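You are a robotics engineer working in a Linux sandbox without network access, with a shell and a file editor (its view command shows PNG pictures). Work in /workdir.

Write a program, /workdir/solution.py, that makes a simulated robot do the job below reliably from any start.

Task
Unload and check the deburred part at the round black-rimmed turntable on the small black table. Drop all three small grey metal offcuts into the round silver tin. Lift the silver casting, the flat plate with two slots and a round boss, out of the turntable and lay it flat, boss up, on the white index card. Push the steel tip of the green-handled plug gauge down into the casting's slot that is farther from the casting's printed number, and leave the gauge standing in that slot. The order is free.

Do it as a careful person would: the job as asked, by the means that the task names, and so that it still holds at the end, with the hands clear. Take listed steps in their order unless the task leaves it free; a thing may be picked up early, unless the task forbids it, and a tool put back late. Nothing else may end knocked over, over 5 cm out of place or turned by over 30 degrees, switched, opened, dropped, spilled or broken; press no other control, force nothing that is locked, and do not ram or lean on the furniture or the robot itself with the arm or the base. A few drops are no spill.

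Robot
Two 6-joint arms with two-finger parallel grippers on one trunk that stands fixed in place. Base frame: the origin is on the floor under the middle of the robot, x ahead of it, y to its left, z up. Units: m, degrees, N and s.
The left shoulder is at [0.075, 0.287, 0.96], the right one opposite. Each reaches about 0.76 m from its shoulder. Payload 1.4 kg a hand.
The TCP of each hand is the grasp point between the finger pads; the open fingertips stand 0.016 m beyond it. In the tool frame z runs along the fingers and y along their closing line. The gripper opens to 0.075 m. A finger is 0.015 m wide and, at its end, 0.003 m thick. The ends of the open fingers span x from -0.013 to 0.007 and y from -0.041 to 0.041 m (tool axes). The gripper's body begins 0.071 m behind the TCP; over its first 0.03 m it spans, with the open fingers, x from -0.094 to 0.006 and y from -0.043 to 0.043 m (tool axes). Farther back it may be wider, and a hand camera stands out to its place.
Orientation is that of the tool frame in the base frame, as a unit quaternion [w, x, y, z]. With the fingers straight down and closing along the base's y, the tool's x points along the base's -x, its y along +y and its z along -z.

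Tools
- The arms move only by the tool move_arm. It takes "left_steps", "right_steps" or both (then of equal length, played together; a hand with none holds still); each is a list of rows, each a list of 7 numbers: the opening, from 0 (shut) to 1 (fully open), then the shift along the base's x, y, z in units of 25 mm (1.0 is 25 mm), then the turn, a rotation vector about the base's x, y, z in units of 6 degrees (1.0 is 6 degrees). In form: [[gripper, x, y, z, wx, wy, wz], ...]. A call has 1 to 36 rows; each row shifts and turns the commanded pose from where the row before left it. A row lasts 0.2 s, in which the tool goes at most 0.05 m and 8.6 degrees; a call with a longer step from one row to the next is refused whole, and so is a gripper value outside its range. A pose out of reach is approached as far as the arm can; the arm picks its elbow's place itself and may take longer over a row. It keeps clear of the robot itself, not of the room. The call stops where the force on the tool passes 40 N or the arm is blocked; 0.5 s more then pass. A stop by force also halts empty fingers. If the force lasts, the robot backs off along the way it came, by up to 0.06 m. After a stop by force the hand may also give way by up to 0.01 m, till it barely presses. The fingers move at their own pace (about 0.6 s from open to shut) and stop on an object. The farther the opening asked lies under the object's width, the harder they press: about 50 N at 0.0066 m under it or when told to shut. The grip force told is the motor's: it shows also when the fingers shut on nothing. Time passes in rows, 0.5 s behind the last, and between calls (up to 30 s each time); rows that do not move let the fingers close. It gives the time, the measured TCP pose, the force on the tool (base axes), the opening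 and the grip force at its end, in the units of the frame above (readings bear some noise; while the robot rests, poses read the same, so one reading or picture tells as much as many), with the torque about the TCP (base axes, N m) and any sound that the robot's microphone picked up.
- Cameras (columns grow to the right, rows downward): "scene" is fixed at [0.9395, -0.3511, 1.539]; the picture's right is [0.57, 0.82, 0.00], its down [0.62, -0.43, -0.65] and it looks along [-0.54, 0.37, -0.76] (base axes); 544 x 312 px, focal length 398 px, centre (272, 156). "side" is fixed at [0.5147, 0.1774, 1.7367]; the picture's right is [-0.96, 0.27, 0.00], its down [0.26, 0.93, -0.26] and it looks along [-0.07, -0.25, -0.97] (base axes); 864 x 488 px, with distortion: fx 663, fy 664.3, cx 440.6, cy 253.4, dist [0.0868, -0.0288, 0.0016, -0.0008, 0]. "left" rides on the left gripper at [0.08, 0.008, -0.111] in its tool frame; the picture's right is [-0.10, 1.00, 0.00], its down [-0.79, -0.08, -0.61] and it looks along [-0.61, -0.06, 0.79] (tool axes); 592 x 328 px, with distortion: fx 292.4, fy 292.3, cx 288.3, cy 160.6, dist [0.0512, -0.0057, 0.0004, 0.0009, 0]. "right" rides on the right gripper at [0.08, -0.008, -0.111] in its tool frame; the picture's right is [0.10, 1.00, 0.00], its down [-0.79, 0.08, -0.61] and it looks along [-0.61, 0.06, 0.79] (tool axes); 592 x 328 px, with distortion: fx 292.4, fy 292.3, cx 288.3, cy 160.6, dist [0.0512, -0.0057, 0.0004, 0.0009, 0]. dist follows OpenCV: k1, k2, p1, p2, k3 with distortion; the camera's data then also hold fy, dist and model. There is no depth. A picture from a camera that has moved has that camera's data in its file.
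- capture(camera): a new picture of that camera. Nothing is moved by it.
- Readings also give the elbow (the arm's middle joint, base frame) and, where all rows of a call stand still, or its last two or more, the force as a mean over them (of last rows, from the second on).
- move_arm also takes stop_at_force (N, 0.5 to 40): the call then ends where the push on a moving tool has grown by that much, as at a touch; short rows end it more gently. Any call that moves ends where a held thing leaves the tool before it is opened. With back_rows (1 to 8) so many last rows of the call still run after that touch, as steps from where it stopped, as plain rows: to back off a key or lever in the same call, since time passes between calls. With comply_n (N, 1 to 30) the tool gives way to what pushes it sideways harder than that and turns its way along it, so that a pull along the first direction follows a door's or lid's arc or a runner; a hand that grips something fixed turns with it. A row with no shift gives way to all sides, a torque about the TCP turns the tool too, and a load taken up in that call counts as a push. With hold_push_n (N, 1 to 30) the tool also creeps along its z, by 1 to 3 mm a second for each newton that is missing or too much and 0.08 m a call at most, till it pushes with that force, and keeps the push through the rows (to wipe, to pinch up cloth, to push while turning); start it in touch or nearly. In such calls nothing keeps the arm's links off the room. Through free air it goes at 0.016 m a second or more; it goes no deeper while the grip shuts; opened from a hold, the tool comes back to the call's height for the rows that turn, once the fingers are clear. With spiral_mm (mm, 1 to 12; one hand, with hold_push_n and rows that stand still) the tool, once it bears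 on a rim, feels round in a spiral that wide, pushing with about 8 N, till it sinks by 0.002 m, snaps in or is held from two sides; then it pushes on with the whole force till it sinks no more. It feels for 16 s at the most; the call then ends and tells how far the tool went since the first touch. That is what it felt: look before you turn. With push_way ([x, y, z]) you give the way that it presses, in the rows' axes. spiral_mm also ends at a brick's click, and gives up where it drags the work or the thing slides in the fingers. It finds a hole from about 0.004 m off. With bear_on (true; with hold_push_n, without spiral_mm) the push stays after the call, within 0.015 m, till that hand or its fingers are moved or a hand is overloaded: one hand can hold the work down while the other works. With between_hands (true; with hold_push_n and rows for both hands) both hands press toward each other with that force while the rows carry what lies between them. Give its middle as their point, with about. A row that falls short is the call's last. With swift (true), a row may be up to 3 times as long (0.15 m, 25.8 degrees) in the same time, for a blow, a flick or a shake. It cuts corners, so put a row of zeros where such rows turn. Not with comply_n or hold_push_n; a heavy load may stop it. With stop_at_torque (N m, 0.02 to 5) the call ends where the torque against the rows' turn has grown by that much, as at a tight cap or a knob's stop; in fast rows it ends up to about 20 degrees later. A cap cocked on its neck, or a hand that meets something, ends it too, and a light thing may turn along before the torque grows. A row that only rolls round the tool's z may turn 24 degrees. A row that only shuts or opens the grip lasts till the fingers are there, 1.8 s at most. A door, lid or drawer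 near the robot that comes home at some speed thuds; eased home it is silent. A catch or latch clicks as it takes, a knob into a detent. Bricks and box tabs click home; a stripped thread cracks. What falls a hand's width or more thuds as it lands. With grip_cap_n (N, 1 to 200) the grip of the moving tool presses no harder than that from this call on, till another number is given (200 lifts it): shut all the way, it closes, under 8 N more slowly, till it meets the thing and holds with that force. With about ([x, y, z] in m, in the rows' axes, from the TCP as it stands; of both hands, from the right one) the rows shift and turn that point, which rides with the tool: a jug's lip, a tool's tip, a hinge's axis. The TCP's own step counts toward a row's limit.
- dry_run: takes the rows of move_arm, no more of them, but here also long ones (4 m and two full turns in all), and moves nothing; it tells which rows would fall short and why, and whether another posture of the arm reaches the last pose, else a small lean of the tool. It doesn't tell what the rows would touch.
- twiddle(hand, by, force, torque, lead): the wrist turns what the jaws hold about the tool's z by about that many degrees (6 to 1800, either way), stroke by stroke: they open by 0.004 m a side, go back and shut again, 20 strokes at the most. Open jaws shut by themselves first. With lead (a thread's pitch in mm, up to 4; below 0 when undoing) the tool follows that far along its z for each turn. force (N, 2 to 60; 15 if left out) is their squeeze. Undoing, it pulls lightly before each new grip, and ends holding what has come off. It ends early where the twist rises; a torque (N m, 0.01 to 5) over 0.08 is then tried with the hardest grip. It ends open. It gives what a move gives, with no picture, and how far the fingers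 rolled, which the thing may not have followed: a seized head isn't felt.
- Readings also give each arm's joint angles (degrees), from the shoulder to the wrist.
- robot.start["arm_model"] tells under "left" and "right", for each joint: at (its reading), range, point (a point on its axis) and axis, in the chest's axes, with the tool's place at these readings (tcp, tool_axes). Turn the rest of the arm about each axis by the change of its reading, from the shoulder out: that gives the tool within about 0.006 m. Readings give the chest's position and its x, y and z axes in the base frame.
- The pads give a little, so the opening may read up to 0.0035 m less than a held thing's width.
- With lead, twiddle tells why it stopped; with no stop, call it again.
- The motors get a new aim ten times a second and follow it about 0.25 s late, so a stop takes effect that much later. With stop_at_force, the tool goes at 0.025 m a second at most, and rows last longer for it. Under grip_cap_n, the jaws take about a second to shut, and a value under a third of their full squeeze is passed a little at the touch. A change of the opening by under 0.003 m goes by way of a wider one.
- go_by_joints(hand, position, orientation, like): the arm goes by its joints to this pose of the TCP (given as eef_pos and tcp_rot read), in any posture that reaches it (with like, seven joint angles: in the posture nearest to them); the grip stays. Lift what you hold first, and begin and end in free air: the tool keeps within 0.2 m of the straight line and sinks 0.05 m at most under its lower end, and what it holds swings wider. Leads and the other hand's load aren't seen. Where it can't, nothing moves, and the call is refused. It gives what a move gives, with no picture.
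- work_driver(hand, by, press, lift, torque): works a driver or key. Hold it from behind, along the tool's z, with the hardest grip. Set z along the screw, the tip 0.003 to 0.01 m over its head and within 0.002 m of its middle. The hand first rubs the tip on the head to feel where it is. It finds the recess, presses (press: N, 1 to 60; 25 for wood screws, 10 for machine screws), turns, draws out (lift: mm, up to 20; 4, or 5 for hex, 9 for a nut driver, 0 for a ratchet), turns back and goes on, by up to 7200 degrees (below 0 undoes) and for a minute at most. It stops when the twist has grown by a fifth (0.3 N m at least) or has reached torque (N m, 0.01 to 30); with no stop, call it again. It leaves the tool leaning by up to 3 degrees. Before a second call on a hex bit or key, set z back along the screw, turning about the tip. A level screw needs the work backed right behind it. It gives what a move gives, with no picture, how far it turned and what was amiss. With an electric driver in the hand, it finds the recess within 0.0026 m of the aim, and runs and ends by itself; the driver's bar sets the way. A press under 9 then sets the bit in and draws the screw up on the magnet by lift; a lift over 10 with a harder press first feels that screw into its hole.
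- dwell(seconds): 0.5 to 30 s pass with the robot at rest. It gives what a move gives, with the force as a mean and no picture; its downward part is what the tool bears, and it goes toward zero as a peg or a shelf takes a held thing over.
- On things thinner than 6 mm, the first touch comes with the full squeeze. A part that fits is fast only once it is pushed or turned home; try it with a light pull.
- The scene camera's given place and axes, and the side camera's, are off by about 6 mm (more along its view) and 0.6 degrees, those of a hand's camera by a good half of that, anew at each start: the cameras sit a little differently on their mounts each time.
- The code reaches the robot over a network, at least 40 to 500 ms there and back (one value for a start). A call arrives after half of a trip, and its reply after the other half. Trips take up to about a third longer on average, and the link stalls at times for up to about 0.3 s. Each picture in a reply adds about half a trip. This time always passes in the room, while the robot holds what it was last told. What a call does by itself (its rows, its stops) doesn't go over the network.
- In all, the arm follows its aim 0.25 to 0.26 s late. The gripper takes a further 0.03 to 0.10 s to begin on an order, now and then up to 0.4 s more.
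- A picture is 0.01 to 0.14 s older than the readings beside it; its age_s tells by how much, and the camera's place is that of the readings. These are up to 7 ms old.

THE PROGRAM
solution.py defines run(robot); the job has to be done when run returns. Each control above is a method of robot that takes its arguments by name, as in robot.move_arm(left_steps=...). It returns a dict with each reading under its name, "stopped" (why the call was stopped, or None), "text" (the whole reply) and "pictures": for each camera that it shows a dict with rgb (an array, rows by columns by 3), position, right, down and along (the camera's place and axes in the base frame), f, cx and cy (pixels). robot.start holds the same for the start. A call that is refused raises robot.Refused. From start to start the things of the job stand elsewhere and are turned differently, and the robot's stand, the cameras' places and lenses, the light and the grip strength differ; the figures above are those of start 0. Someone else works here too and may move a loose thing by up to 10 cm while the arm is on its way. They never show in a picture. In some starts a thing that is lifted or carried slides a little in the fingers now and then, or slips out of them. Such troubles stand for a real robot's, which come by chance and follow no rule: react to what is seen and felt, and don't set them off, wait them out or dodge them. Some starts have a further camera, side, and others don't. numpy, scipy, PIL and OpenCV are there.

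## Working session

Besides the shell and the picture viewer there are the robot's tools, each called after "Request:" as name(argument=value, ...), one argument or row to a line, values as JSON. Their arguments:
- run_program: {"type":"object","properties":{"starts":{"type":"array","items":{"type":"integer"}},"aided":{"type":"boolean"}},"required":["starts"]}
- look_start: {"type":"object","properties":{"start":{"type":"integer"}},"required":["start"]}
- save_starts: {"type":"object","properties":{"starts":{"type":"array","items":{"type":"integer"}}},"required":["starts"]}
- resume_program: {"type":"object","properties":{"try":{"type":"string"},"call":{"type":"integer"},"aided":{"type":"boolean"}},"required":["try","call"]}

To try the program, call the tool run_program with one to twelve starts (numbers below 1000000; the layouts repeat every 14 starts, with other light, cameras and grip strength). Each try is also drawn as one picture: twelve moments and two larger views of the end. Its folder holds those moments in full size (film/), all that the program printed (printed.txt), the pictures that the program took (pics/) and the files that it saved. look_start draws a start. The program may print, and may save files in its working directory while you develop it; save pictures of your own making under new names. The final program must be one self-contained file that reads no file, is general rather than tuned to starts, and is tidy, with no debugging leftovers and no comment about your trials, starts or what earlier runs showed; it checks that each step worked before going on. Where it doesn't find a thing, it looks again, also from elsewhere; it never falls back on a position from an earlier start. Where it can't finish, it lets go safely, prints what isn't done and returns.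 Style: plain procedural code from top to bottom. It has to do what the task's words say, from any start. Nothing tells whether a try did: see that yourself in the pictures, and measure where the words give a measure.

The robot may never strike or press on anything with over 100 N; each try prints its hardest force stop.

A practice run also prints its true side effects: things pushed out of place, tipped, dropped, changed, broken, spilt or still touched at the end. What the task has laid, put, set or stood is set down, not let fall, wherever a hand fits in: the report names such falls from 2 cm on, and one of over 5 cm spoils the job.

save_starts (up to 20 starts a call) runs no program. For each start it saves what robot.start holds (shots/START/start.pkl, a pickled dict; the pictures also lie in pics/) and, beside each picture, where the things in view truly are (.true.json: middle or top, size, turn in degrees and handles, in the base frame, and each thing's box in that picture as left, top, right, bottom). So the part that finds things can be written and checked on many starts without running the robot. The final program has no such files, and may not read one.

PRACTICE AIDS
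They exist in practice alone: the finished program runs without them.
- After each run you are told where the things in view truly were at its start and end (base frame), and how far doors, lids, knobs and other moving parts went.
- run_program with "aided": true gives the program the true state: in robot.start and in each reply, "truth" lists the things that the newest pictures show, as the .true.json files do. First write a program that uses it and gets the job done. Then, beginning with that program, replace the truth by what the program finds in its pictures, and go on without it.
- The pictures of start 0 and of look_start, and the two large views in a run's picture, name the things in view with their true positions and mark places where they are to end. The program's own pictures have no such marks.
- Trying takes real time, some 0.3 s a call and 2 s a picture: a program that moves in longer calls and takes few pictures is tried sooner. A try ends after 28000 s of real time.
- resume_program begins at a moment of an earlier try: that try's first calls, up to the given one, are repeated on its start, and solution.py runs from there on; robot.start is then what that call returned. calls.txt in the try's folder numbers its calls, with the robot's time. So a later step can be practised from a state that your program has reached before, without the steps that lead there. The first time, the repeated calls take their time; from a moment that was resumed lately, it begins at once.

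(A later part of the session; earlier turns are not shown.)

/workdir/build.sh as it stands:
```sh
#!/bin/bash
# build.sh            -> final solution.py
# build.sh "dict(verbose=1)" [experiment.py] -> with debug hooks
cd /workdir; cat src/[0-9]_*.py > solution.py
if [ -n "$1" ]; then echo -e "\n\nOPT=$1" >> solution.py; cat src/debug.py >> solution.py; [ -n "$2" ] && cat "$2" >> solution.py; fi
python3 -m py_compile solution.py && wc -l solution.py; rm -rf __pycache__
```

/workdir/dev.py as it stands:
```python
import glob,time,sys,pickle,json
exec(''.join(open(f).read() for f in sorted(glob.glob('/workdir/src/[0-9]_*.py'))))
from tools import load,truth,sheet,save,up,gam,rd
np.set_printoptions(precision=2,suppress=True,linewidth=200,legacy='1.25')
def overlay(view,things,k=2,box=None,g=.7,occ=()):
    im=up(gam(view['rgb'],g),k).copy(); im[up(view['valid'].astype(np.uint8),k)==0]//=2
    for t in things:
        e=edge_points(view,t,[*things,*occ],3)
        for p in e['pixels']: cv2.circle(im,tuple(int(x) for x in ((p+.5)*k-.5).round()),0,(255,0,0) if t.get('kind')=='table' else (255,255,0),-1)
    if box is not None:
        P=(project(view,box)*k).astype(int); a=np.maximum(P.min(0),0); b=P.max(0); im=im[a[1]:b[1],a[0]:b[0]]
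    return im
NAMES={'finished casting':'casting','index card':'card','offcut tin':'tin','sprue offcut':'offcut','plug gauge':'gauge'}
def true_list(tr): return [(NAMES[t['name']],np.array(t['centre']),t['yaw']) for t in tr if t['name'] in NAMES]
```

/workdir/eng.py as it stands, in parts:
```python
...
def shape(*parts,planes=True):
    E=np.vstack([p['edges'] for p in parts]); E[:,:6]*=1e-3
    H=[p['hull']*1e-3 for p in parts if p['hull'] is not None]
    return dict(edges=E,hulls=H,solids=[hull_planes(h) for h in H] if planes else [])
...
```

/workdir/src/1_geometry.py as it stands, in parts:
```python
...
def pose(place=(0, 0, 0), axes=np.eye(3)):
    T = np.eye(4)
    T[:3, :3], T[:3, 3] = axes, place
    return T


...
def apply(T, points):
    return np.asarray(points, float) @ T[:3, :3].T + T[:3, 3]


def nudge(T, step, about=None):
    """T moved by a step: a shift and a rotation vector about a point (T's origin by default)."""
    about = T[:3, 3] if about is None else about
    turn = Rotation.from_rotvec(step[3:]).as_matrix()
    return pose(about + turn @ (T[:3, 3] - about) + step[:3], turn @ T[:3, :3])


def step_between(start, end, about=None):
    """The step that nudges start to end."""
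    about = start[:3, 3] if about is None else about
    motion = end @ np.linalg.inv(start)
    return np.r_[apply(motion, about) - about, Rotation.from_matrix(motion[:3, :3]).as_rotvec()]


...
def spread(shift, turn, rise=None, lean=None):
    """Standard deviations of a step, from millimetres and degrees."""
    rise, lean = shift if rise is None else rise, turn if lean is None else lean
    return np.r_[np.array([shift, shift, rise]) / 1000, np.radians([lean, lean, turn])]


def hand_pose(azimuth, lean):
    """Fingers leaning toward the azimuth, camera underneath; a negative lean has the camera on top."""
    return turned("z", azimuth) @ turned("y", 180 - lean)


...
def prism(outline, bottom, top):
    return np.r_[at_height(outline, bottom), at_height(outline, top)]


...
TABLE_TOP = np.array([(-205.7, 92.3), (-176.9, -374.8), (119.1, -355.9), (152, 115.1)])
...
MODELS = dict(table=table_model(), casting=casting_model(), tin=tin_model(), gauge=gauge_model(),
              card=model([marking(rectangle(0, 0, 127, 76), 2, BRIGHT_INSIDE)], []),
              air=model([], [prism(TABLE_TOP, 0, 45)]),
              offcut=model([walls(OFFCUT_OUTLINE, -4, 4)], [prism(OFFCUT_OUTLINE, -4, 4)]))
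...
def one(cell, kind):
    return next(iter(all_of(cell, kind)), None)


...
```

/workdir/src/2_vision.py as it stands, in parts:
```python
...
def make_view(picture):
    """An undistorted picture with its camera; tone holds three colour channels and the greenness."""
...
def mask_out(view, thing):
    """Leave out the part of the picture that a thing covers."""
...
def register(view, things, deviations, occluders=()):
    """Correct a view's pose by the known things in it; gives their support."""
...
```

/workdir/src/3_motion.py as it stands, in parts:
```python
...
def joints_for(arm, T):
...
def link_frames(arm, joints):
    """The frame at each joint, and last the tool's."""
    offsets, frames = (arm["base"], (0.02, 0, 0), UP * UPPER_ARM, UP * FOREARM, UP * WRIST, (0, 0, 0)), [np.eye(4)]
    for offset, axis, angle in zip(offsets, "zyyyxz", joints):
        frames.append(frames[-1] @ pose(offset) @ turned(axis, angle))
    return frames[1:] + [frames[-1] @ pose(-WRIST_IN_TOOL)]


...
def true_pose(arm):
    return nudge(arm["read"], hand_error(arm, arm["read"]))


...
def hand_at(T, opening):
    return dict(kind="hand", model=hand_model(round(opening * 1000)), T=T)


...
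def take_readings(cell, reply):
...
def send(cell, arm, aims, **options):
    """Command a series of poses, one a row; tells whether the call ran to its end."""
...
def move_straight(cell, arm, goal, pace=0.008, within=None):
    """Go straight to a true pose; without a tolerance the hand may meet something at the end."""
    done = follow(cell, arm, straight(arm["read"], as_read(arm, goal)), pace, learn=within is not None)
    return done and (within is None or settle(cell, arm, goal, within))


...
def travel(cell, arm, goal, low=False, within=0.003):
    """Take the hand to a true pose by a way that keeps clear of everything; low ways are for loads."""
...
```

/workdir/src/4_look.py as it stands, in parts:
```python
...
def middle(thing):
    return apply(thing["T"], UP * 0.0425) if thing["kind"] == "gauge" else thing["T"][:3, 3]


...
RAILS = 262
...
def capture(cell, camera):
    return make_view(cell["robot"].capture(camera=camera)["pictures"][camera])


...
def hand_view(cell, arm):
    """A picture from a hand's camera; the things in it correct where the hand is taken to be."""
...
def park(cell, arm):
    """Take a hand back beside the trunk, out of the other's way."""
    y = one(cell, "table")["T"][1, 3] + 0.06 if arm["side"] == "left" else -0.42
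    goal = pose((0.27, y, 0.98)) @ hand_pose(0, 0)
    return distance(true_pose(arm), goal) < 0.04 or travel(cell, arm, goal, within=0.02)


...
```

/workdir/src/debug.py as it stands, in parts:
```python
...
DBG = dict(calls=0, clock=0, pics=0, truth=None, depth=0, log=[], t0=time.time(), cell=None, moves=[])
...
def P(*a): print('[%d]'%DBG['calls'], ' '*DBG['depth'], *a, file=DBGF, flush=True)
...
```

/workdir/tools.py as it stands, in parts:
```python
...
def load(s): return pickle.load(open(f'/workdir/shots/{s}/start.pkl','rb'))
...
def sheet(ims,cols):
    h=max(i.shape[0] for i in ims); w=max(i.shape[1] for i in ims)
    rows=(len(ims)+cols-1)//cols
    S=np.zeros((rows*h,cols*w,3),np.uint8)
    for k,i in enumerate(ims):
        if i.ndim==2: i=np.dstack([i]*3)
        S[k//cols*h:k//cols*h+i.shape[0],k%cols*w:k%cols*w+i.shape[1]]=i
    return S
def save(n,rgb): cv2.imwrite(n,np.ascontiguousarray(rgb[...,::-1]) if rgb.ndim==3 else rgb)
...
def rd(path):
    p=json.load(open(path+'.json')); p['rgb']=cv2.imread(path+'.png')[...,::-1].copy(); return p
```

```bash
cd /workdir && cat >> dev.py <<'EOF'
import copy
def unstrip(c):
    c=copy.deepcopy(c)
    for t in c['things']: t['model']=MODELS[t['kind']]
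    for a in c['arms'].values(): a['held']=None if a['held'] is None else c['things'][a['held']]
    return c
def rundir(n): return glob.glob('/workdir/runs/%03d_*'%n)[0]
def runlog(n): return pickle.load(open(rundir(n)+'/log.pkl','rb'))
def logview(n,l):
    v=make_view(rd('%s/pics/%03d_%s'%(rundir(n),l['call'],l['cam']))); v['Tpic']=v['T']; v['T']=l['T']; v['valid']=np.unpackbits(l['valid'])[:v['valid'].size].reshape(v['valid'].shape)>0
    c=unstrip(l['cell'])
    if l['cam'] in c['arms']: v['pivot']=(v['T']@np.linalg.inv(c['arms'][l['cam']]['mount']))[:3,3]
    return v,c
def mm(s): return '%s %s'%((np.array(s[:3])*1e3).round(1), np.degrees(s[3:]).round(2))
EOF
cat > ov.py <<'EOF'
from dev import *
n=int(sys.argv[1]); calls=[int(x) for x in sys.argv[2].split(',')]; k=float(sys.argv[3]) if len(sys.argv)>3 else 1
L={l['call']:l for l in runlog(n)['log'] if 'cam' in l}; ims=[]
for c in calls:
    v,cell=logview(n,L[c]); box=None
    if L[c]['cam'] in('scene','side'): box=apply(one(cell,'table')['T'],prism(TABLE_TOP,0,100)/1000)
    if len(sys.argv)>4: t=one(cell,sys.argv[4]); box=middle(t)+np.array(list(product((-1,1),repeat=3)))*(float(sys.argv[5]) if len(sys.argv)>5 else .05)
    ims.append(overlay(v,cell['things'],k,box))
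save('v/a.png',sheet(ims,min(len(ims),max(1,1400//max(i.shape[1] for i in ims)))))
EOF
python3 ov.py 5 7,19,26,68 1.1; python3 -c "
from dev import *
R=runlog(5)
for l in R['log']:
    if l.get('cam') in('left','right'):
        v,c=logview(5,l); a=c['arms'][l['cam']]; M=np.linalg.inv(a['read'])@v['Tpic']; print(l['call'],M[:3,3]*1e3)
m=[m for m in R['moves'] if m[0]==6][0]; print(np.array(m[1]['left_steps'])[-6:],m[2]['left_joint angles'])
m=[m for m in R['moves'] if m[0]==10][0]; print(m[2]['left_joint angles'])
"
```

```text
Traceback (most recent call last):
  File "/workdir/ov.py", line 5, in <module>
    v,cell=logview(n,L[c]); box=None
           ~~~~~~~^^^^^^^^
  File "/workdir/dev.py", line 24, in logview
    v=make_view(rd('%s/pics/%03d_%s'%(rundir(n),l['call'],l['cam']))); v['Tpic']=v['T']; v['T']=l['T']; v['valid']=np.unpackbits(l['valid'])[:v['valid'].size].reshape(v['valid'].shape)>0
                ~~^^^^^^^^^^^^^^^^^^^^^^^^^^^^^^^^^^^^^^^^^^^^^^^^^^
  File "/workdir/tools.py", line 45, in rd
    p=json.load(open(path+'.json')); p['rgb']=cv2.imread(path+'.png')[...,::-1].copy(); return p
                ~~~~^^^^^^^^^^^^^^
FileNotFoundError: [Errno 2] No such file or directory: '/workdir/runs/005_start0/pics/007_left.json'
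Traceback (most recent call last):
  File "<string>", line 6, in <module>
    v,c=logview(5,l); a=c['arms'][l['cam']]; M=np.linalg.inv(a['read'])@v['Tpic']; print(l['call'],M[:3,3]*1e3)
        ~~~~~~~^^^^^
  File "/workdir/dev.py", line 24, in logview
    v=make_view(rd('%s/pics/%03d_%s'%(rundir(n),l['call'],l['cam']))); v['Tpic']=v['T']; v['T']=l['T']; v['valid']=np.unpackbits(l['valid'])[:v['valid'].size].reshape(v['valid'].shape)>0
                ~~^^^^^^^^^^^^^^^^^^^^^^^^^^^^^^^^^^^^^^^^^^^^^^^^^^
  File "/workdir/tools.py", line 45, in rd
    p=json.load(open(path+'.json')); p['rgb']=cv2.imread(path+'.png')[...,::-1].copy(); return p
                ~~~~^^^^^^^^^^^^^^
FileNotFoundError: [Errno 2] No such file or directory: '/workdir/runs/005_start0/pics/002_right.json'
```

View /workdir/v/a.png

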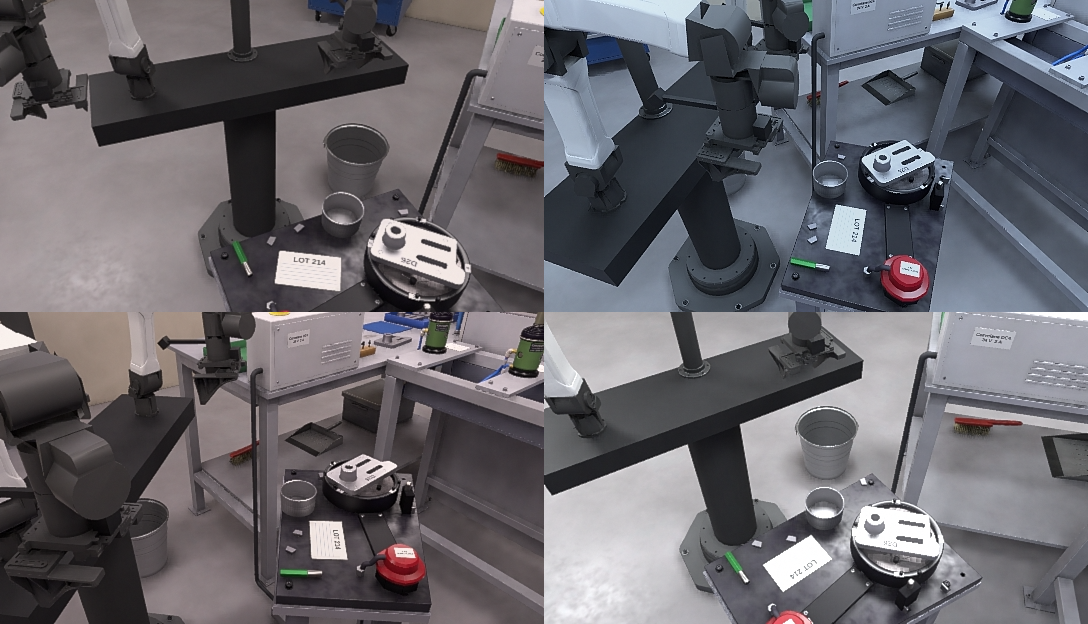

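```bash
cd /workdir && ls runs/005_start0 runs/005_start0/pics | tr '\n' ' '; head -12 runs/005_start0/calls.txt; du -sh runs/*; df -h . | tail -1
```

```text
runs/005_start0: calls.txt film film.png log.pkl pics printed.txt solution.py  runs/005_start0/pics: 000_left.json 000_left.png 000_right.json 000_right.png 000_scene.json 000_scene.png 000_side.json 000_side.png 003_right.json 003_right.png 005_right.json 005_right.png 009_left.json 009_left.png 010_scene.json 010_scene.png 011_side.json 011_side.png 017_left.json 017_left.png 024_left.json 024_left.png 025_scene.json 025_scene.png 026_side.json 026_side.png 032_left.json 032_left.png 034_scene.json 034_scene.png 035_side.json 035_side.png 044_right.json 044_right.png 051_right.json 051_right.png 063_right.json 063_right.png 074_right.json 074_right.png 084_right.json 084_right.png 097_right.json 097_right.png 1 19.0 s move_arm
2 19.2 s capture
3 23.2 s move_arm
4 23.4 s capture
5 29.4 s move_arm
6 33.5 s move_arm
7 33.7 s capture
8 34.8 s capture
9 35.1 s capture
10 44.6 s move_arm
11 46.6 s move_arm
12 48.1 s move_arm
4.9M	runs/002_start0
26M	runs/003_start0
19M	runs/004_start1
12M	runs/005_start0
/dev/vda        252G  1.5G   80G   2% /
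```

```bash
cd /workdir && python3 - <<'EOF'
s=open('dev.py').read()
s=s.replace("def runlog(n): return pickle.load(open(rundir(n)+'/log.pkl','rb'))","""def runlog(n):
    R=pickle.load(open(rundir(n)+'/log.pkl','rb')); V=[l for l in R['log'] if 'cam' in l]
    F=[f[:-5] for f in sorted(glob.glob(rundir(n)+'/pics/*.json'),key=lambda f:int(f.split('/')[-1].split('_')[0])) if '.true' not in f and '/000_' not in f][-len(V):]
    for l,f in zip(V,F): assert f.endswith(l['cam']); l['file']=f
    return R""")
s=s.replace("rd('%s/pics/%03d_%s'%(rundir(n),l['call'],l['cam']))","rd(l['file'])")
open('dev.py','w').write(s)
EOF
rm v/a.png; python3 ov.py 5 7,19,26,68 1.1; python3 -c "
from dev import *
R=runlog(5)
for l in R['log']:
    if l.get('cam') in('left','right'):
        v,c=logview(5,l); a=c['arms'][l['cam']]; M=np.linalg.inv(a['read'])@v['Tpic']; print(l['call'],M[:3,3]*1e3,end=' ')
m=[m for m in R['moves'] if m[0]==6][0]; print(np.array(m[1]['left_steps'])[-6:],m[2]['left_joint angles'])
m=[m for m in R['moves'] if m[0]==10][0]; print(m[2]['left_joint angles'])
"
```

```text
2 [  81.42   -8.05 -110.91] 4 [  81.23   -7.7  -111.17] 7 [  79.51    9.3  -111.9 ] 14 [  80.31    8.22 -111.  ] 19 [  80.02    8.63 -110.97] 26 [  80.18    8.63 -111.23] 35 [  80.38   -6.86 -110.97] 40 [  80.77   -7.14 -111.59] 50 [  81.56   -7.26 -111.18] 59 [  80.55   -6.94 -111.25] 68 [  81.09   -7.27 -111.23] 79 [  81.47   -7.22 -111.25] [[ 1.    0.51 -0.02 -0.25 -0.02 -0.09 -0.22]
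 [ 1.    0.3  -0.01 -0.15 -0.01 -0.05 -0.13]
 [ 1.    0.18 -0.01 -0.09 -0.01 -0.03 -0.08]
 [ 1.    0.1   0.   -0.05 -0.   -0.02 -0.05]
 [ 1.    0.05  0.   -0.03 -0.   -0.01 -0.03]
 [ 1.    0.03  0.   -0.02  0.   -0.01 -0.02]] [26.3, 66.8, 0.0, 24.4, 75.7, 89.9, -0.3]
[20.5, 68.8, 0.0, 35.0, 76.5, 89.8, 29.7]
```

View /workdir/v/a.png

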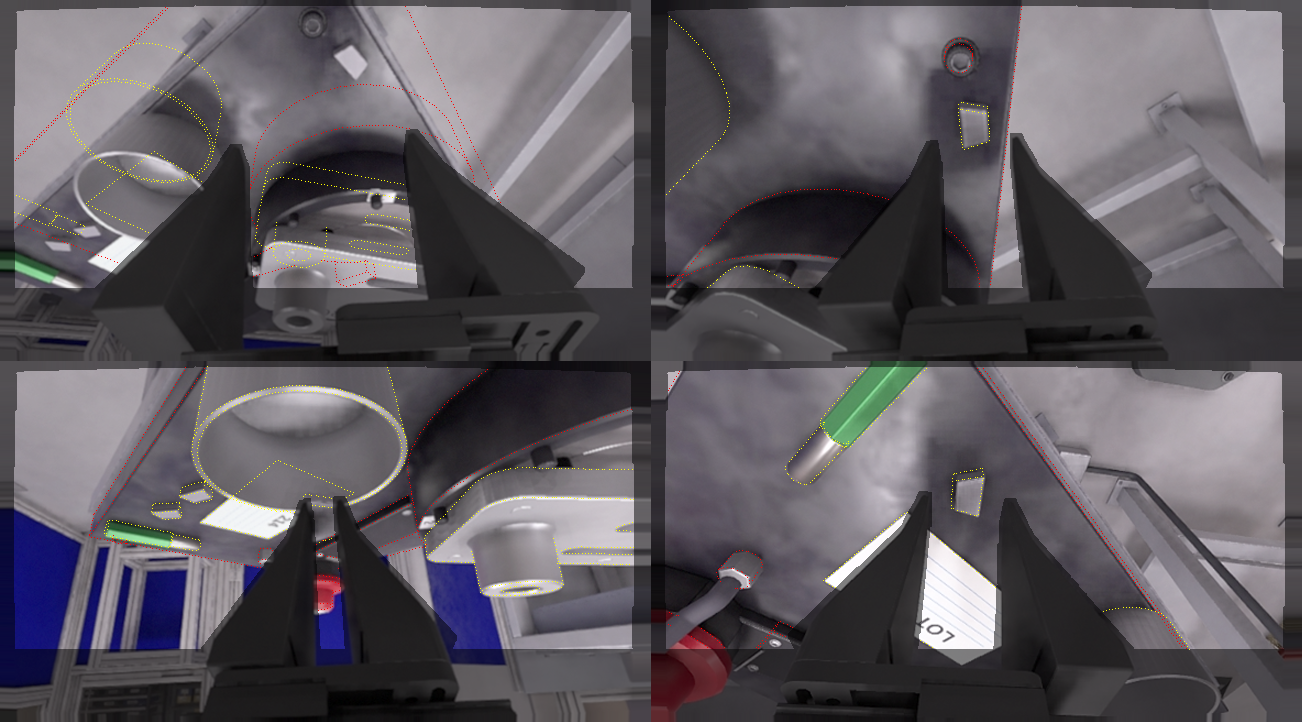

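```bash
cd /workdir && cat runs/005_start0/pics/009_left.json; python3 -c "
from dev import *
R=runlog(5)
l=[l for l in R['log'] if l.get('cam') and l['call']==7][0]
v,c=logview(5,l); a=c['arms']['left']; T0=v['T']; print(l['file'],T0[:3,3],v['Tpic'][:3,3],mm(step_between(v['Tpic'],T0)))
for k,(dx,p) in enumerate(product((0,-.03,-.06),(0,5,10))):
    v['T']=nudge(T0,np.r_[dx*np.array([.9,-.45,0]),np.radians(p)*np.array([.45,.9,0])],v['pivot']); r=register(v,c['things'],spread(10,3)); print(r,mm(step_between(a['read'],v['T']@np.linalg.inv(a['mount']))))
m=[m for m in R['moves'] if m[0]==6][0]; print(np.array(m[1]['left_steps']).round(2).tolist())
print([json.load(open(l['file']+'.json'))['age_s'] for l in R['log'] if 'cam' in l])
"; ls runs/005_start0/film
```

```text
{"position": [0.4387, 0.1237, 0.9663], "right": [0.5318, 0.8465, 0.0234], "down": [0.5216, -0.3492, 0.7784], "along": [0.6672, -0.4017, -0.6273], "f": 292.4, "cx": 288.3, "cy": 160.6, "fy": 292.3, "dist": [0.0512, -0.0057, 0.0004, 0.0009, 0], "model": "radial", "age_s": 0.048}/workdir/runs/005_start0/pics/009_left [0.43 0.12 0.96] [0.44 0.12 0.97] [ -5.6  -1.8 -11.1] [1.24 2.79 0.05]
(0.4292773488488758, 714) [-20.8  19.6 -30.4] [ 5.3   5.23 -3.53]
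(0.6888291668544936, 672) [-26.4  20.  -31.2] [ 4.81  9.57 -1.18]
(0.38846578887018457, 648) [-23.2   6.7 -16.3] [11.3   6.79 -0.77]
(0.6803858699179101, 673) [-27.1  20.1 -32.1] [ 4.74  9.03 -1.15]
(0.6950318752504808, 674) [-27.4  19.3 -31.9] [ 4.76  9.08 -0.98]
(0.6965985966715281, 673) [-27.   19.2 -31.7] [ 4.83  9.37 -1.03]
(0.41784219432201014, 742) [-38.2  18.3 -28.6] [5.16 1.12 0.09]
(0.41291609800835166, 759) [-35.3  21.5 -25.5] [ 5.26  1.57 -1.46]
(0.6818425050376046, 672) [-28.1  19.4 -31.8] [ 4.79  8.89 -0.9 ]
[[1.0, 0.3, -0.04, -0.1, 0.01, -0.07, -0.07], [1.0, 0.54, -0.02, -0.26, -0.01, -0.09, -0.23], [1.0, 1.08, -0.03, -0.53, -0.03, -0.18, -0.47], [1.0, 1.08, -0.03, -0.53, -0.03, -0.18, -0.47], [1.0, 1.08, -0.03, -0.53, -0.03, -0.18, -0.47], [1.0, 1.08, -0.03, -0.53, -0.03, -0.18, -0.47], [1.0, 1.08, -0.03, -0.53, -0.02, -0.18, -0.47], [1.0, 1.05, -0.08, -0.52, -0.1, -0.14, -0.48], [1.0, 0.99, 0.02, -0.52, 0.02, -0.1, -0.47], [1.0, 0.87, -0.03, -0.42, -0.03, -0.15, -0.38], [1.0, 0.51, -0.02, -0.25, -0.02, -0.09, -0.22], [1.0, 0.3, -0.01, -0.15, -0.01, -0.05, -0.13], [1.0, 0.18, -0.01, -0.09, -0.01, -0.03, -0.08], [1.0, 0.1, 0.0, -0.05, -0.0, -0.02, -0.05], [1.0, 0.05, 0.0, -0.03, -0.0, -0.01, -0.03], [1.0, 0.03, 0.0, -0.02, 0.0, -0.01, -0.02]]
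[0.037, 0.046, 0.048, 0.09, 0.086, 0.039, 0.052, 0.051, 0.037, 0.029, 0.044, 0.097, 0.034, 0.036, 0.053, 0.047, 0.024, 0.027]
00_0s.png
01_30s.png
02_45s.png
03_57s.png
04_66s.png
05_73s.png
06_95s.png
07_106s.png
08_120s.png
09_138s.png
10_156s.png
11_170s.png
```

```bash
cd /workdir && mkdir -p ex && cat > mkres.py <<'EOF'
"""mkres.py RUN CALL -> prints code that restores the cell logged last at or before CALL"""
from dev import *
import base64,zlib
R=pickle.load(open(rundir(int(sys.argv[1]))+'/log.pkl','rb')); call=int(sys.argv[2])
l=[l for l in R['log'] if l['call']<=call][-1]; off=[x['offset'] for x in R['log'] if 'offset' in x][0]
print('# state of call',l['call'],l.get('mark'),file=sys.stderr)
print('''def restore(robot):
    import base64,zlib
    c,off=pickle.loads(zlib.decompress(base64.b64decode(%r)))
    cell=unstrip(c,robot); DBG['cell']=cell; DBG['calls']=%d
    if off is not None: DBG['offset']=off
    if 'left_eef_pos' in robot.start: take_readings(cell,robot.start)
    return cell
'''%(base64.b64encode(zlib.compress(pickle.dumps((l['cell'],off)))),call))
EOF
python3 mkres.py 5 7 > ex/a.py; cat >> ex/a.py <<'EOF'
def joint_move(cell,arm,dq):
    q=joints_for(arm,arm['command'])
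    send(cell,arm,[link_frames(arm,q+dq*k)[-1] for k in (.4,.75,.93,1)])
def probe(cell,arm,tag):
    P(tag,'q',joints_for(arm,arm['read']),'lead',(joints_for(arm,arm['command'])-joints_for(arm,arm['read'])).round(2).tolist(),'F',arm['force']); hand_view(cell,arm)
def experiment(robot):
    cell=restore(robot); arm=cell['arms']['left']
    for t in cell['things']: t['sure']=True
    take_readings(cell,robot.dwell(seconds=2)); probe(cell,arm,'dwelt')
    joint_move(cell,arm,np.array([0,-3,6,-3,0,0])); probe(cell,arm,'bent')
    joint_move(cell,arm,np.array([0,-3,6,-3,0,0])); probe(cell,arm,'bent')
    joint_move(cell,arm,np.array([0,-6,12,-20,0,0])); probe(cell,arm,'bent')
    for j in range(6):
        for s in (1,-1):
            d=np.eye(6)[j]*3*s
            joint_move(cell,arm,d); joint_move(cell,arm,-d); probe(cell,arm,'j%d %+d'%(j,-s))
EOF
./build.sh "dict(verbose=1)" ex/a.py
```

```text
1387 solution.py# state of call 7 None
```

Request:
resume_program(
  try="005_start0",
  call=7,
  aided=true,
)

```text
start 0: the program ran to its end; ended at 97 s after 44 calls; force stops 0; side effects: none; picture: runs/006_start0/film.png
truly, at the start (base frame, m): sprue offcut middle [0.509, -0.227, 0.744], turned -135.0 degrees; offcut tin middle [0.499, -0.053, 0.765], turned -135.0 degrees; sprue offcut middle [0.512, -0.181, 0.744], turned -115.0 degrees; sprue offcut middle [0.507, 0.11, 0.744], turned 6.0 degrees; finished casting middle [0.654, 0.03, 0.819], turned -135.0 degrees; index card middle [0.575, -0.169, 0.741], turned -85.0 degrees; plug gauge middle [0.523, -0.286, 0.747], turned -85.0 degrees; deburred slot top [0.659, 0.062, 0.797], turned -135.0 degrees
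truly, at the end (base frame, m): sprue offcut middle [0.509, -0.227, 0.744], turned -135.0 degrees; offcut tin middle [0.499, -0.053, 0.765], turned -135.0 degrees; sprue offcut middle [0.512, -0.181, 0.744], turned -115.0 degrees; sprue offcut middle [0.507, 0.11, 0.744], turned 6.0 degrees; finished casting middle [0.654, 0.03, 0.819], turned -135.0 degrees; index card middle [0.575, -0.169, 0.741], turned -85.0 degrees; plug gauge middle [0.523, -0.286, 0.747], turned -85.0 degrees; deburred slot top [0.659, 0.062, 0.797], turned -135.0 degrees; black turntable middle [0.656, 0.03, 0.763], turned to -0.0 degrees (shut 0.0, open 360.0)
truly, parts that move: black turntable turns from 0 (shut) to 360 (open) degrees: -0 at the start, -0 to -0 on the way, -0 at the end
```

```bash
cd /workdir && ls runs; cut -c1-170 runs/006*/dbg.txt
```

```text
002_start0
003_start0
004_start1
005_start0
006_start0
[8]  dwelt q [-26.3  66.6  11.9  90.8   0.3   0.5] lead [0.2, -0.05, 0.56, -0.06, 0.03, 0.28] F [-7.   3.4 -1.9]
[9]  view left e [-9.6 11.9 -5.3] [ 1.9  3.5 -1.1] d [-2.3  8.3  5.5] [ 0.7  1.1 -1.1]  tab 0.66/389 cas 0.81/214 tin 0.78/180 car 0.55/36 gau 0.71/48
[10]  bent q [-26.2  64.8  16.3  89.    0.3   0.6] lead [0.17, -1.29, 2.18, -1.25, -0.04, 0.25] F [ 8.4 -3.4  1.1]
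[11]  view left e [-9.  11.6 -5.6] [ 2.   3.7 -1.1] d [ 0.9 -0.4 -0.5] [ 0.2  0.3 -0. ]  tab 0.67/370 cas 0.76/181 tin 0.74/166 car 0.50/33 gau 0.60/48
[12]  bent q [-26.2  61.7  23.7  85.6   0.3   0.6] lead [0.16, -1.13, 0.74, -0.8, 0.0, 0.26] F [ 7.2 -4.1  0.1]
[13]  view left e [-7.1 10.5 -4.4] [ 2.   3.7 -1.1] d [ 2.2 -1.3  1. ] [-0. -0.  0.]  tab 0.48/371 cas 0.45/142 tin 0.49/152 car 0.24/30 gau 0.56/48
[14]  bent q [-26.2  55.7  35.8  65.8   0.2   0.6] lead [0.13, -1.19, 0.64, -1.02, 0.13, 0.27] F [-2.6  0.1 -1.5]
[15]  view left e [-3.6  9.1 -7.4] [ 2.1  3.4 -1.1] d [ 5.2 -2.4  1.3] [-0.2 -0.4 -0. ]  tab 0.54/347 cas 0.77/214 tin 0.79/231 car 0.69/74 gau 0.60/35
[17]  j0 -1 q [-25.8  55.4  36.6  64.7   0.3   0.7] lead [-0.26, -0.8, -0.1, 0.04, 0.05, 0.1] F [ 2.2 -1.1 -0.8]
[18]  view left e [-2.6 10.1 -7.8] [ 2.1  3.4 -1. ] d [ 0.8  1.2 -0.3] [0.  0.  0.1]  tab 0.44/340 cas 0.74/214 tin 0.74/207 car 0.64/75 gau 0.38/31
[20]  j0 +1 q [-26.3  55.   36.6  65.    0.4   0.8] lead [0.27, -0.44, -0.14, -0.23, -0.07, 0.06] F [ 0.3 -1.2 -0.3]
[21]  view left e [-2.7  9.6 -7.8] [ 2.1  3.4 -1.1] d [-0.1 -0.5 -0.1] [ 0.  -0.  -0.1]  tab 0.46/351 cas 0.72/220 tin 0.82/228 car 0.67/74 gau 0.59/36
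[23]  j1 -1 q [-26.3  55.7  36.4  65.1   0.3   0.7] lead [0.28, -1.17, 0.04, -0.31, 0.03, 0.07] F [-3.2  1.3 -3.1]
[24]  view left e [-2.8  9.4 -7.7] [ 2.1  3.4 -1.1] d [ 0.  -0.2  0. ] [-0. -0. -0.]  tab 0.49/352 cas 0.76/215 tin 0.81/232 car 0.68/74 gau 0.61/35
[26]  j1 +1 q [-26.2  53.7  36.8  64.6   0.4   0.9] lead [0.18, 0.9, -0.31, 0.16, -0.14, -0.1] F [-5.7  3.4 -0.8]
[27]  view left e [-2.5  9.1 -7.8] [ 2.1  3.3 -1.1] d [ 0.  -0.2  0.3] [-0. -0.  0.]  tab 0.55/356 cas 0.76/237 tin 0.80/213 car 0.71/74 gau 0.65/36
[29]  j2 -1 q [-26.2  54.5  35.6  65.4   0.4   0.7] lead [0.12, 0.08, 0.87, -0.67, -0.1, 0.08] F [-8.8  3.2 -2. ]
[30]  view left e [-2.6  9.1 -7.6] [ 2.1  3.3 -1.1] d [-0.  -0.1  0.2] [ 0. -0. -0.]  tab 0.57/353 cas 0.78/231 tin 0.83/212 car 0.71/74 gau 0.67/35
[32]  j2 +1 q [-26.2  54.6  36.4  65.    0.3   0.7] lead [0.14, -0.07, 0.11, -0.27, 0.04, 0.11] F [-7.4  2.4 -0.9]
[33]  view left e [-2.6  9.1 -7.6] [ 2.1  3.3 -1.1] d [ 0.  -0.1 -0. ] [-0.  0. -0.]  tab 0.54/350 cas 0.79/226 tin 0.84/216 car 0.69/74 gau 0.64/35
[35]  j3 -1 q [-26.2  54.8  36.5  64.7   0.3   0.7] lead [0.12, -0.21, -0.03, 0.02, 0.03, 0.09] F [ 2.1 -0.8  0. ]
[36]  view left e [-2.6  9.1 -7.7] [ 2.1  3.3 -1.1] d [-0. -0.  0.] [ 0.  0. -0.]  tab 0.60/350 cas 0.79/225 tin 0.86/215 car 0.71/75 gau 0.64/34
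[38]  j3 +1 q [-26.2  54.8  36.2  65.2   0.3   0.8] lead [0.15, -0.27, 0.31, -0.4, -0.01, 0.01] F [-9.   4.1 -1.5]
[39]  view left e [-2.6  9.1 -7.6] [ 2.1  3.3 -1.1] d [0.1 0.  0.1] [-0. -0.  0.]  tab 0.52/354 cas 0.77/224 tin 0.76/217 car 0.68/74 gau 0.56/35
[41]  j4 -1 q [-26.1  54.7  36.6  64.6   0.5   0.7] lead [0.06, -0.19, -0.1, 0.21, -0.19, 0.07] F [ 4.8 -1.4  0.9]
[42]  view left e [-2.5  9.1 -7.7] [ 2.1  3.3 -1.1] d [-0. -0. -0.] [-0.  0.  0.]  tab 0.60/351 cas 0.77/226 tin 0.87/213 car 0.71/75 gau 0.65/34
[44]  j4 +1 q [-26.   54.6  36.1  65.   -0.1   0.7] lead [-0.0, -0.01, 0.36, -0.21, 0.45, 0.1] F [-6.5  3.  -0.2]
[45]  view left e [-2.5  9.1 -7.6] [ 2.1  3.3 -1.1] d [ 0.  -0.   0.1] [ 0. -0. -0.]  tab 0.58/347 cas 0.79/230 tin 0.85/202 car 0.71/75 gau 0.55/32
[47]  j5 -1 q [-26.1  54.7  36.1  65.    0.3   1.2] lead [0.02, -0.14, 0.34, -0.21, -0.04, -0.37] F [ 0.6 -0.5  0.6]
[48]  view left e [-2.5  9.1 -7.6] [ 2.1  3.3 -1.1] d [-0.  0.  0.] [0. 0. 0.]  tab 0.59/354 cas 0.82/227 tin 0.87/211 car 0.70/74 gau 0.57/35
[50]  j5 +1 q [-26.1  54.7  36.2  64.8   0.3   0.2] lead [0.07, -0.16, 0.32, -0.01, -0.01, 0.64] F [ 3.4 -2.2  0.7]
[51]  view left e [-2.5  9.1 -7.7] [ 2.1  3.3 -1.1] d [-0.  0. -0.] [ 0.  0. -0.]  tab 0.56/312 cas 0.79/230 tin 0.85/207 car 0.71/75 gau 0.57/33
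[51]  clock 97s real 155s cpu 19s
```

```bash
cd /workdir && cat > t7.py <<'EOF'
from dev import *
n=int(sys.argv[1]); R=runlog(n)
for l in R['log']:
    if l.get('cam') in('left','right'):
        v,c=logview(n,l); a=c['arms'][l['cam']]
        if l.get('raw'): 
            v['T']=v['Tpic']@np.linalg.inv(pose(a['mount'][:3,3]*0))
        T,_,e,_=a['samples'][-1]; M=np.linalg.inv(a['read'])@v['Tpic']
        print(l['call'],mm(e),'pic-read',(M[:3,3]*1e3).round(1))
EOF
python3 t7.py 6
python3 mkres.py 5 4 > ex/a.py; cat >> ex/a.py <<'EOF'
def burst(cell,arm,tag,n=6):
    pics=[cell['robot'].capture(camera=arm['side']) for k in range(n)]
    P(tag,'q',joints_for(arm,arm['read']),'F',arm['force'])
    G=true_pose(arm)@arm['mount']; N=NOM[arm['side']]
    for r in pics:
        v=make_view(r['pictures'][arm['side']]); read=v['T']@np.linalg.inv(N); T=true_pose(arm)
        v.update(T=G,pivot=T[:3,3]); v['valid'][RAILS:]=False
        mask_out(v, dict(T=T, model=dict(solids=hand_at(T, arm["width"])["model"]["solids"][:4])))
        best=None
        for p in (0,-5,5):
            v['T']=nudge(G,np.r_[0,0,0,np.radians(p)*T[:3,1]],T[:3,3]+[-.1,0,.2]); s=register(v,cell['things'],spread(7,2))
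            if best is None or s[0]>best[0][0]: best=(s,v['T'])
            if s[0]>.6: break
        P('  ',r.get('clock'),'%.2f'%best[0][0],'true-read0',mm(step_between(arm['read'],best[1]@np.linalg.inv(arm['mount']))),'read-read0',mm(step_between(arm['read'],read)))
def experiment(robot):
    global NOM
    cell=restore(robot); L,R=cell['arms']['left'],cell['arms']['right']
    for t in cell['things']: t['sure']=True
    take_readings(cell,robot.dwell(seconds=1))
    NOM={s:np.linalg.inv(a['read'])@capture(cell,s)['T'] for s,a in cell['arms'].items()}
    park(cell,R)
    travel(cell,L,pose((.509,.078,.861))@hand_pose(-26,0),within=1); burst(cell,L,'stretched',9)
    park(cell,L)
    travel(cell,L,pose((.46,.078,.861))@hand_pose(-26,10),within=1); burst(cell,L,'bent')
    move_straight(cell,L,pose((.46,.078,.83))@hand_pose(-26,10)); burst(cell,L,'down')
EOF
./build.sh "dict(verbose=1)" ex/a.py
```

```text
9 [-9.6 12.  -5.2] [ 1.9   3.5  -1.12] pic-read [  80.5    8.9 -111.1]
11 [-7.9 11.2 -6.1] [ 2.2   4.06 -1.18] pic-read [  81.4    8.7 -110.5]
13 [-4.7  9.2 -3.3] [ 2.02  3.75 -1.1 ] pic-read [  80.3    8.7 -111.2]
15 [-2.8  8.7 -7.4] [ 2.07  3.39 -1.14] pic-read [  80.     8.9 -111.3]
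18 [-1.6 11.4 -8.2] [ 2.06  3.48 -0.83] pic-read [  80.1    8.9 -110.8]
21 [-2.9  8.6 -8. ] [ 2.16  3.29 -1.26] pic-read [  80.5    9.  -111.1]
24 [-2.8  8.7 -7.8] [ 2.08  3.35 -1.21] pic-read [  80.     8.9 -111.4]
27 [-2.5  8.8 -7.3] [ 2.1   3.23 -1.02] pic-read [  80.1    8.5 -111.1]
30 [-2.6  8.8 -7.1] [ 2.16  3.26 -1.13] pic-read [  80.3    9.  -111.3]
33 [-2.6  8.6 -7.7] [ 2.    3.32 -1.19] pic-read [  80.1    9.  -110.8]
36 [-2.8  9.  -7.6] [ 2.13  3.36 -1.15] pic-read [  80.1    8.9 -111.1]
39 [-2.1  9.3 -7.2] [ 2.04  3.23 -1.04] pic-read [  80.     8.9 -111.4]
42 [-2.7  9.  -8. ] [ 2.03  3.4  -1.1 ] pic-read [  80.4    8.9 -111.1]
45 [-2.3  9.  -7. ] [ 2.23  3.29 -1.19] pic-read [  79.7    8.4 -111.4]
48 [-2.6  9.2 -7.6] [ 2.18  3.32 -1.07] pic-read [  80.     8.6 -111.2]
51 [-2.5  9.5 -7.9] [ 2.13  3.38 -1.15] pic-read [  80.2    9.  -111.2]
1396 solution.py# state of call 4 None
```

Request:
resume_program(
  try="005_start0",
  call=4,
)

```text
start 0: the program ran to its end; ended at 57 s after 27 calls; force stops 0; side effects: none; picture: runs/007_start0/film.png
truly, at the start (base frame, m): sprue offcut middle [0.509, -0.227, 0.744], turned -135.0 degrees; offcut tin middle [0.499, -0.053, 0.765], turned -135.0 degrees; sprue offcut middle [0.512, -0.181, 0.744], turned -115.0 degrees; sprue offcut middle [0.507, 0.11, 0.744], turned 6.0 degrees; finished casting middle [0.654, 0.03, 0.819], turned -135.0 degrees; index card middle [0.575, -0.169, 0.741], turned -85.0 degrees; plug gauge middle [0.523, -0.286, 0.747], turned -85.0 degrees; deburred slot top [0.659, 0.062, 0.797], turned -135.0 degrees
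truly, at the end (base frame, m): sprue offcut middle [0.509, -0.227, 0.744], turned -135.0 degrees; offcut tin middle [0.499, -0.053, 0.765], turned -135.0 degrees; sprue offcut middle [0.512, -0.181, 0.744], turned -115.0 degrees; sprue offcut middle [0.507, 0.11, 0.744], turned 6.0 degrees; finished casting middle [0.654, 0.03, 0.819], turned -135.0 degrees; index card middle [0.575, -0.169, 0.741], turned -85.0 degrees; plug gauge middle [0.523, -0.286, 0.747], turned -85.0 degrees; deburred slot top [0.659, 0.062, 0.797], turned -135.0 degrees; black turntable middle [0.656, 0.03, 0.763], turned to -0.0 degrees (shut 0.0, open 360.0)
truly, parts that move: black turntable turns from 0 (shut) to 360 (open) degrees: -0 at the start, -0 to -0 on the way, -0 at the end
```

```bash
cd /workdir && cut -c1-170 runs/007*/dbg.txt; cat runs/007*/calls.txt | tr '\n' ';'
```

```text
[8]  travel right True n 1 to [ 270. -420.  980.] miss [-5.7  2.4 -1.7] [0.2 0.8 0.1] F [ 0.2  0.8 -1.4] w 75.0
[8]  travel left False n 0 to [509.  78. 861.] miss [-254.5   11.   129. ] [ 1.1  1.3 26. ] F [-0.1 -0.6 -0.2] w 75.0
[17]  stretched q [-41.3  11.2  75.   93.2   0.4 -41.3] F [-0.1 -0.6 -0.2]
[17]     None 0.78 true-read0 [0.3 9.4 2.3] [ 2.7  2.5 -0.8] read-read0 [-0.  0. -0.] [ 0.  0. -0.]
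[17]     None 0.78 true-read0 [0.  9.5 1.8] [ 2.7  2.4 -0.8] read-read0 [-0.  0. -0.] [ 0.  0. -0.]
[17]     None 0.78 true-read0 [0.1 9.7 1.6] [ 2.7  2.4 -0.8] read-read0 [-0.  0. -0.] [ 0.  0. -0.]
[17]     None 0.78 true-read0 [0.4 9.4 2.4] [ 2.7  2.5 -0.8] read-read0 [-0.  0. -0.] [ 0.  0. -0.]
[17]     None 0.78 true-read0 [0.2 9.4 2.3] [ 2.8  2.4 -0.8] read-read0 [-0.  0. -0.] [ 0.  0. -0.]
[17]     None 0.78 true-read0 [0.1 9.5 2. ] [ 2.8  2.4 -0.8] read-read0 [-0.  0. -0.] [ 0.  0. -0.]
[17]     None 0.79 true-read0 [0.  9.5 2.1] [ 2.8  2.4 -0.8] read-read0 [-0. -0. -0.] [ 0. -0. -0.]
[17]     None 0.79 true-read0 [-0.   9.6  1.7] [ 2.7  2.4 -0.8] read-read0 [-0. -0. -0.] [ 0. -0. -0.]
[17]     None 0.79 true-read0 [0.3 9.4 2.3] [ 2.7  2.5 -0.8] read-read0 [-0. -0. -0.] [ 0. -0. -0.]
[18]  travel left True n 1 to [460.  78. 861.] miss [ 1.4 -0.8  0.4] [-0.1 -0.2  0.2] F [-5.4  2.5  0. ] w 75.0
[24]  bent q [-28.9  45.5  51.3  70.5  -0.5  -3.1] F [-5.4  2.5  0. ]
[24]     None 0.74 true-read0 [-2.2  8.  -3.2] [ 2.2  3.2 -1. ] read-read0 [-0.1  0.1  0. ] [ 0.1  0.1 -0.1]
[24]     None 0.74 true-read0 [-2.2  8.3 -3.4] [ 2.2  3.2 -1. ] read-read0 [-0.1  0.1  0. ] [ 0.1  0.  -0.1]
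[24]     None 0.74 true-read0 [-2.1  8.  -3.1] [ 2.2  3.3 -1. ] read-read0 [-0.1  0.1  0. ] [ 0.1  0.  -0.1]
[24]     None 0.74 true-read0 [-2.2  8.  -3.2] [ 2.2  3.2 -1. ] read-read0 [-0.1  0.1  0. ] [ 0.1  0.  -0.1]
[24]     None 0.74 true-read0 [-2.1  8.  -3. ] [ 2.2  3.3 -1. ] read-read0 [-0.1  0.1  0. ] [ 0.1  0.  -0.1]
[24]     None 0.74 true-read0 [-2.   8.2 -3.1] [ 2.2  3.2 -1. ] read-read0 [-0.1  0.1  0. ] [ 0.1  0.  -0.1]
[25]  move_straight left True n 1 to [460.  78. 830.] miss [-1.2  1.1  0.8] [ 0.1  0.  -0.2] F [-1.  -0.1  1.7] w 75.0
[31]  down q [-28.9  46.5  56.5  64.5  -0.6  -2.7] F [-1.  -0.1  1.7]
[31]     None 0.73 true-read0 [-2.6  8.3 -3.1] [ 2.2  2.9 -1. ] read-read0 [ 0.1 -0.  -0.2] [ 0.  -0.  -0.1]
[31]     None 0.73 true-read0 [-2.6  8.3 -3.1] [ 2.2  2.9 -1. ] read-read0 [ 0.1 -0.  -0.2] [ 0.  -0.  -0.1]
[31]     None 0.74 true-read0 [-2.6  8.3 -3.1] [ 2.2  2.9 -1. ] read-read0 [ 0.1 -0.  -0.2] [ 0.  -0.  -0.1]
[31]     None 0.74 true-read0 [-2.6  8.3 -3.2] [ 2.2  2.9 -1. ] read-read0 [ 0.  -0.  -0.2] [ 0.  -0.  -0.1]
[31]     None 0.75 true-read0 [-2.6  8.4 -3.1] [ 2.2  2.9 -1. ] read-read0 [ 0.   0.1 -0.2] [ 0.  -0.  -0.1]
[31]     None 0.75 true-read0 [-2.6  8.4 -3.1] [ 2.2  2.9 -1. ] read-read0 [ 0.   0.1 -0.2] [ 0.  -0.  -0.1]
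[31]  clock 55s real 100s cpu 23s
1 19.0 s move_arm;2 19.1 s capture;3 23.2 s move_arm;4 23.3 s capture;5 25.1 s dwell;6 25.3 s capture;7 25.6 s capture;8 30.7 s move_arm;9 30.9 s capture;10 31.2 s capture;11 31.5 s capture;12 31.7 s capture;13 32.0 s capture;14 32.2 s capture;15 32.5 s capture;16 32.8 s capture;17 33.0 s capture;18 44.5 s move_arm;19 44.7 s capture;20 44.9 s capture;21 45.2 s capture;22 45.5 s capture;23 45.7 s capture;24 46.0 s capture;25 55.3 s move_arm;26 55.5 s capture;27 55.8 s capture;28 56.0 s capture;29 56.3 s capture;30 56.6 s capture;31 56.9 s capture;
```

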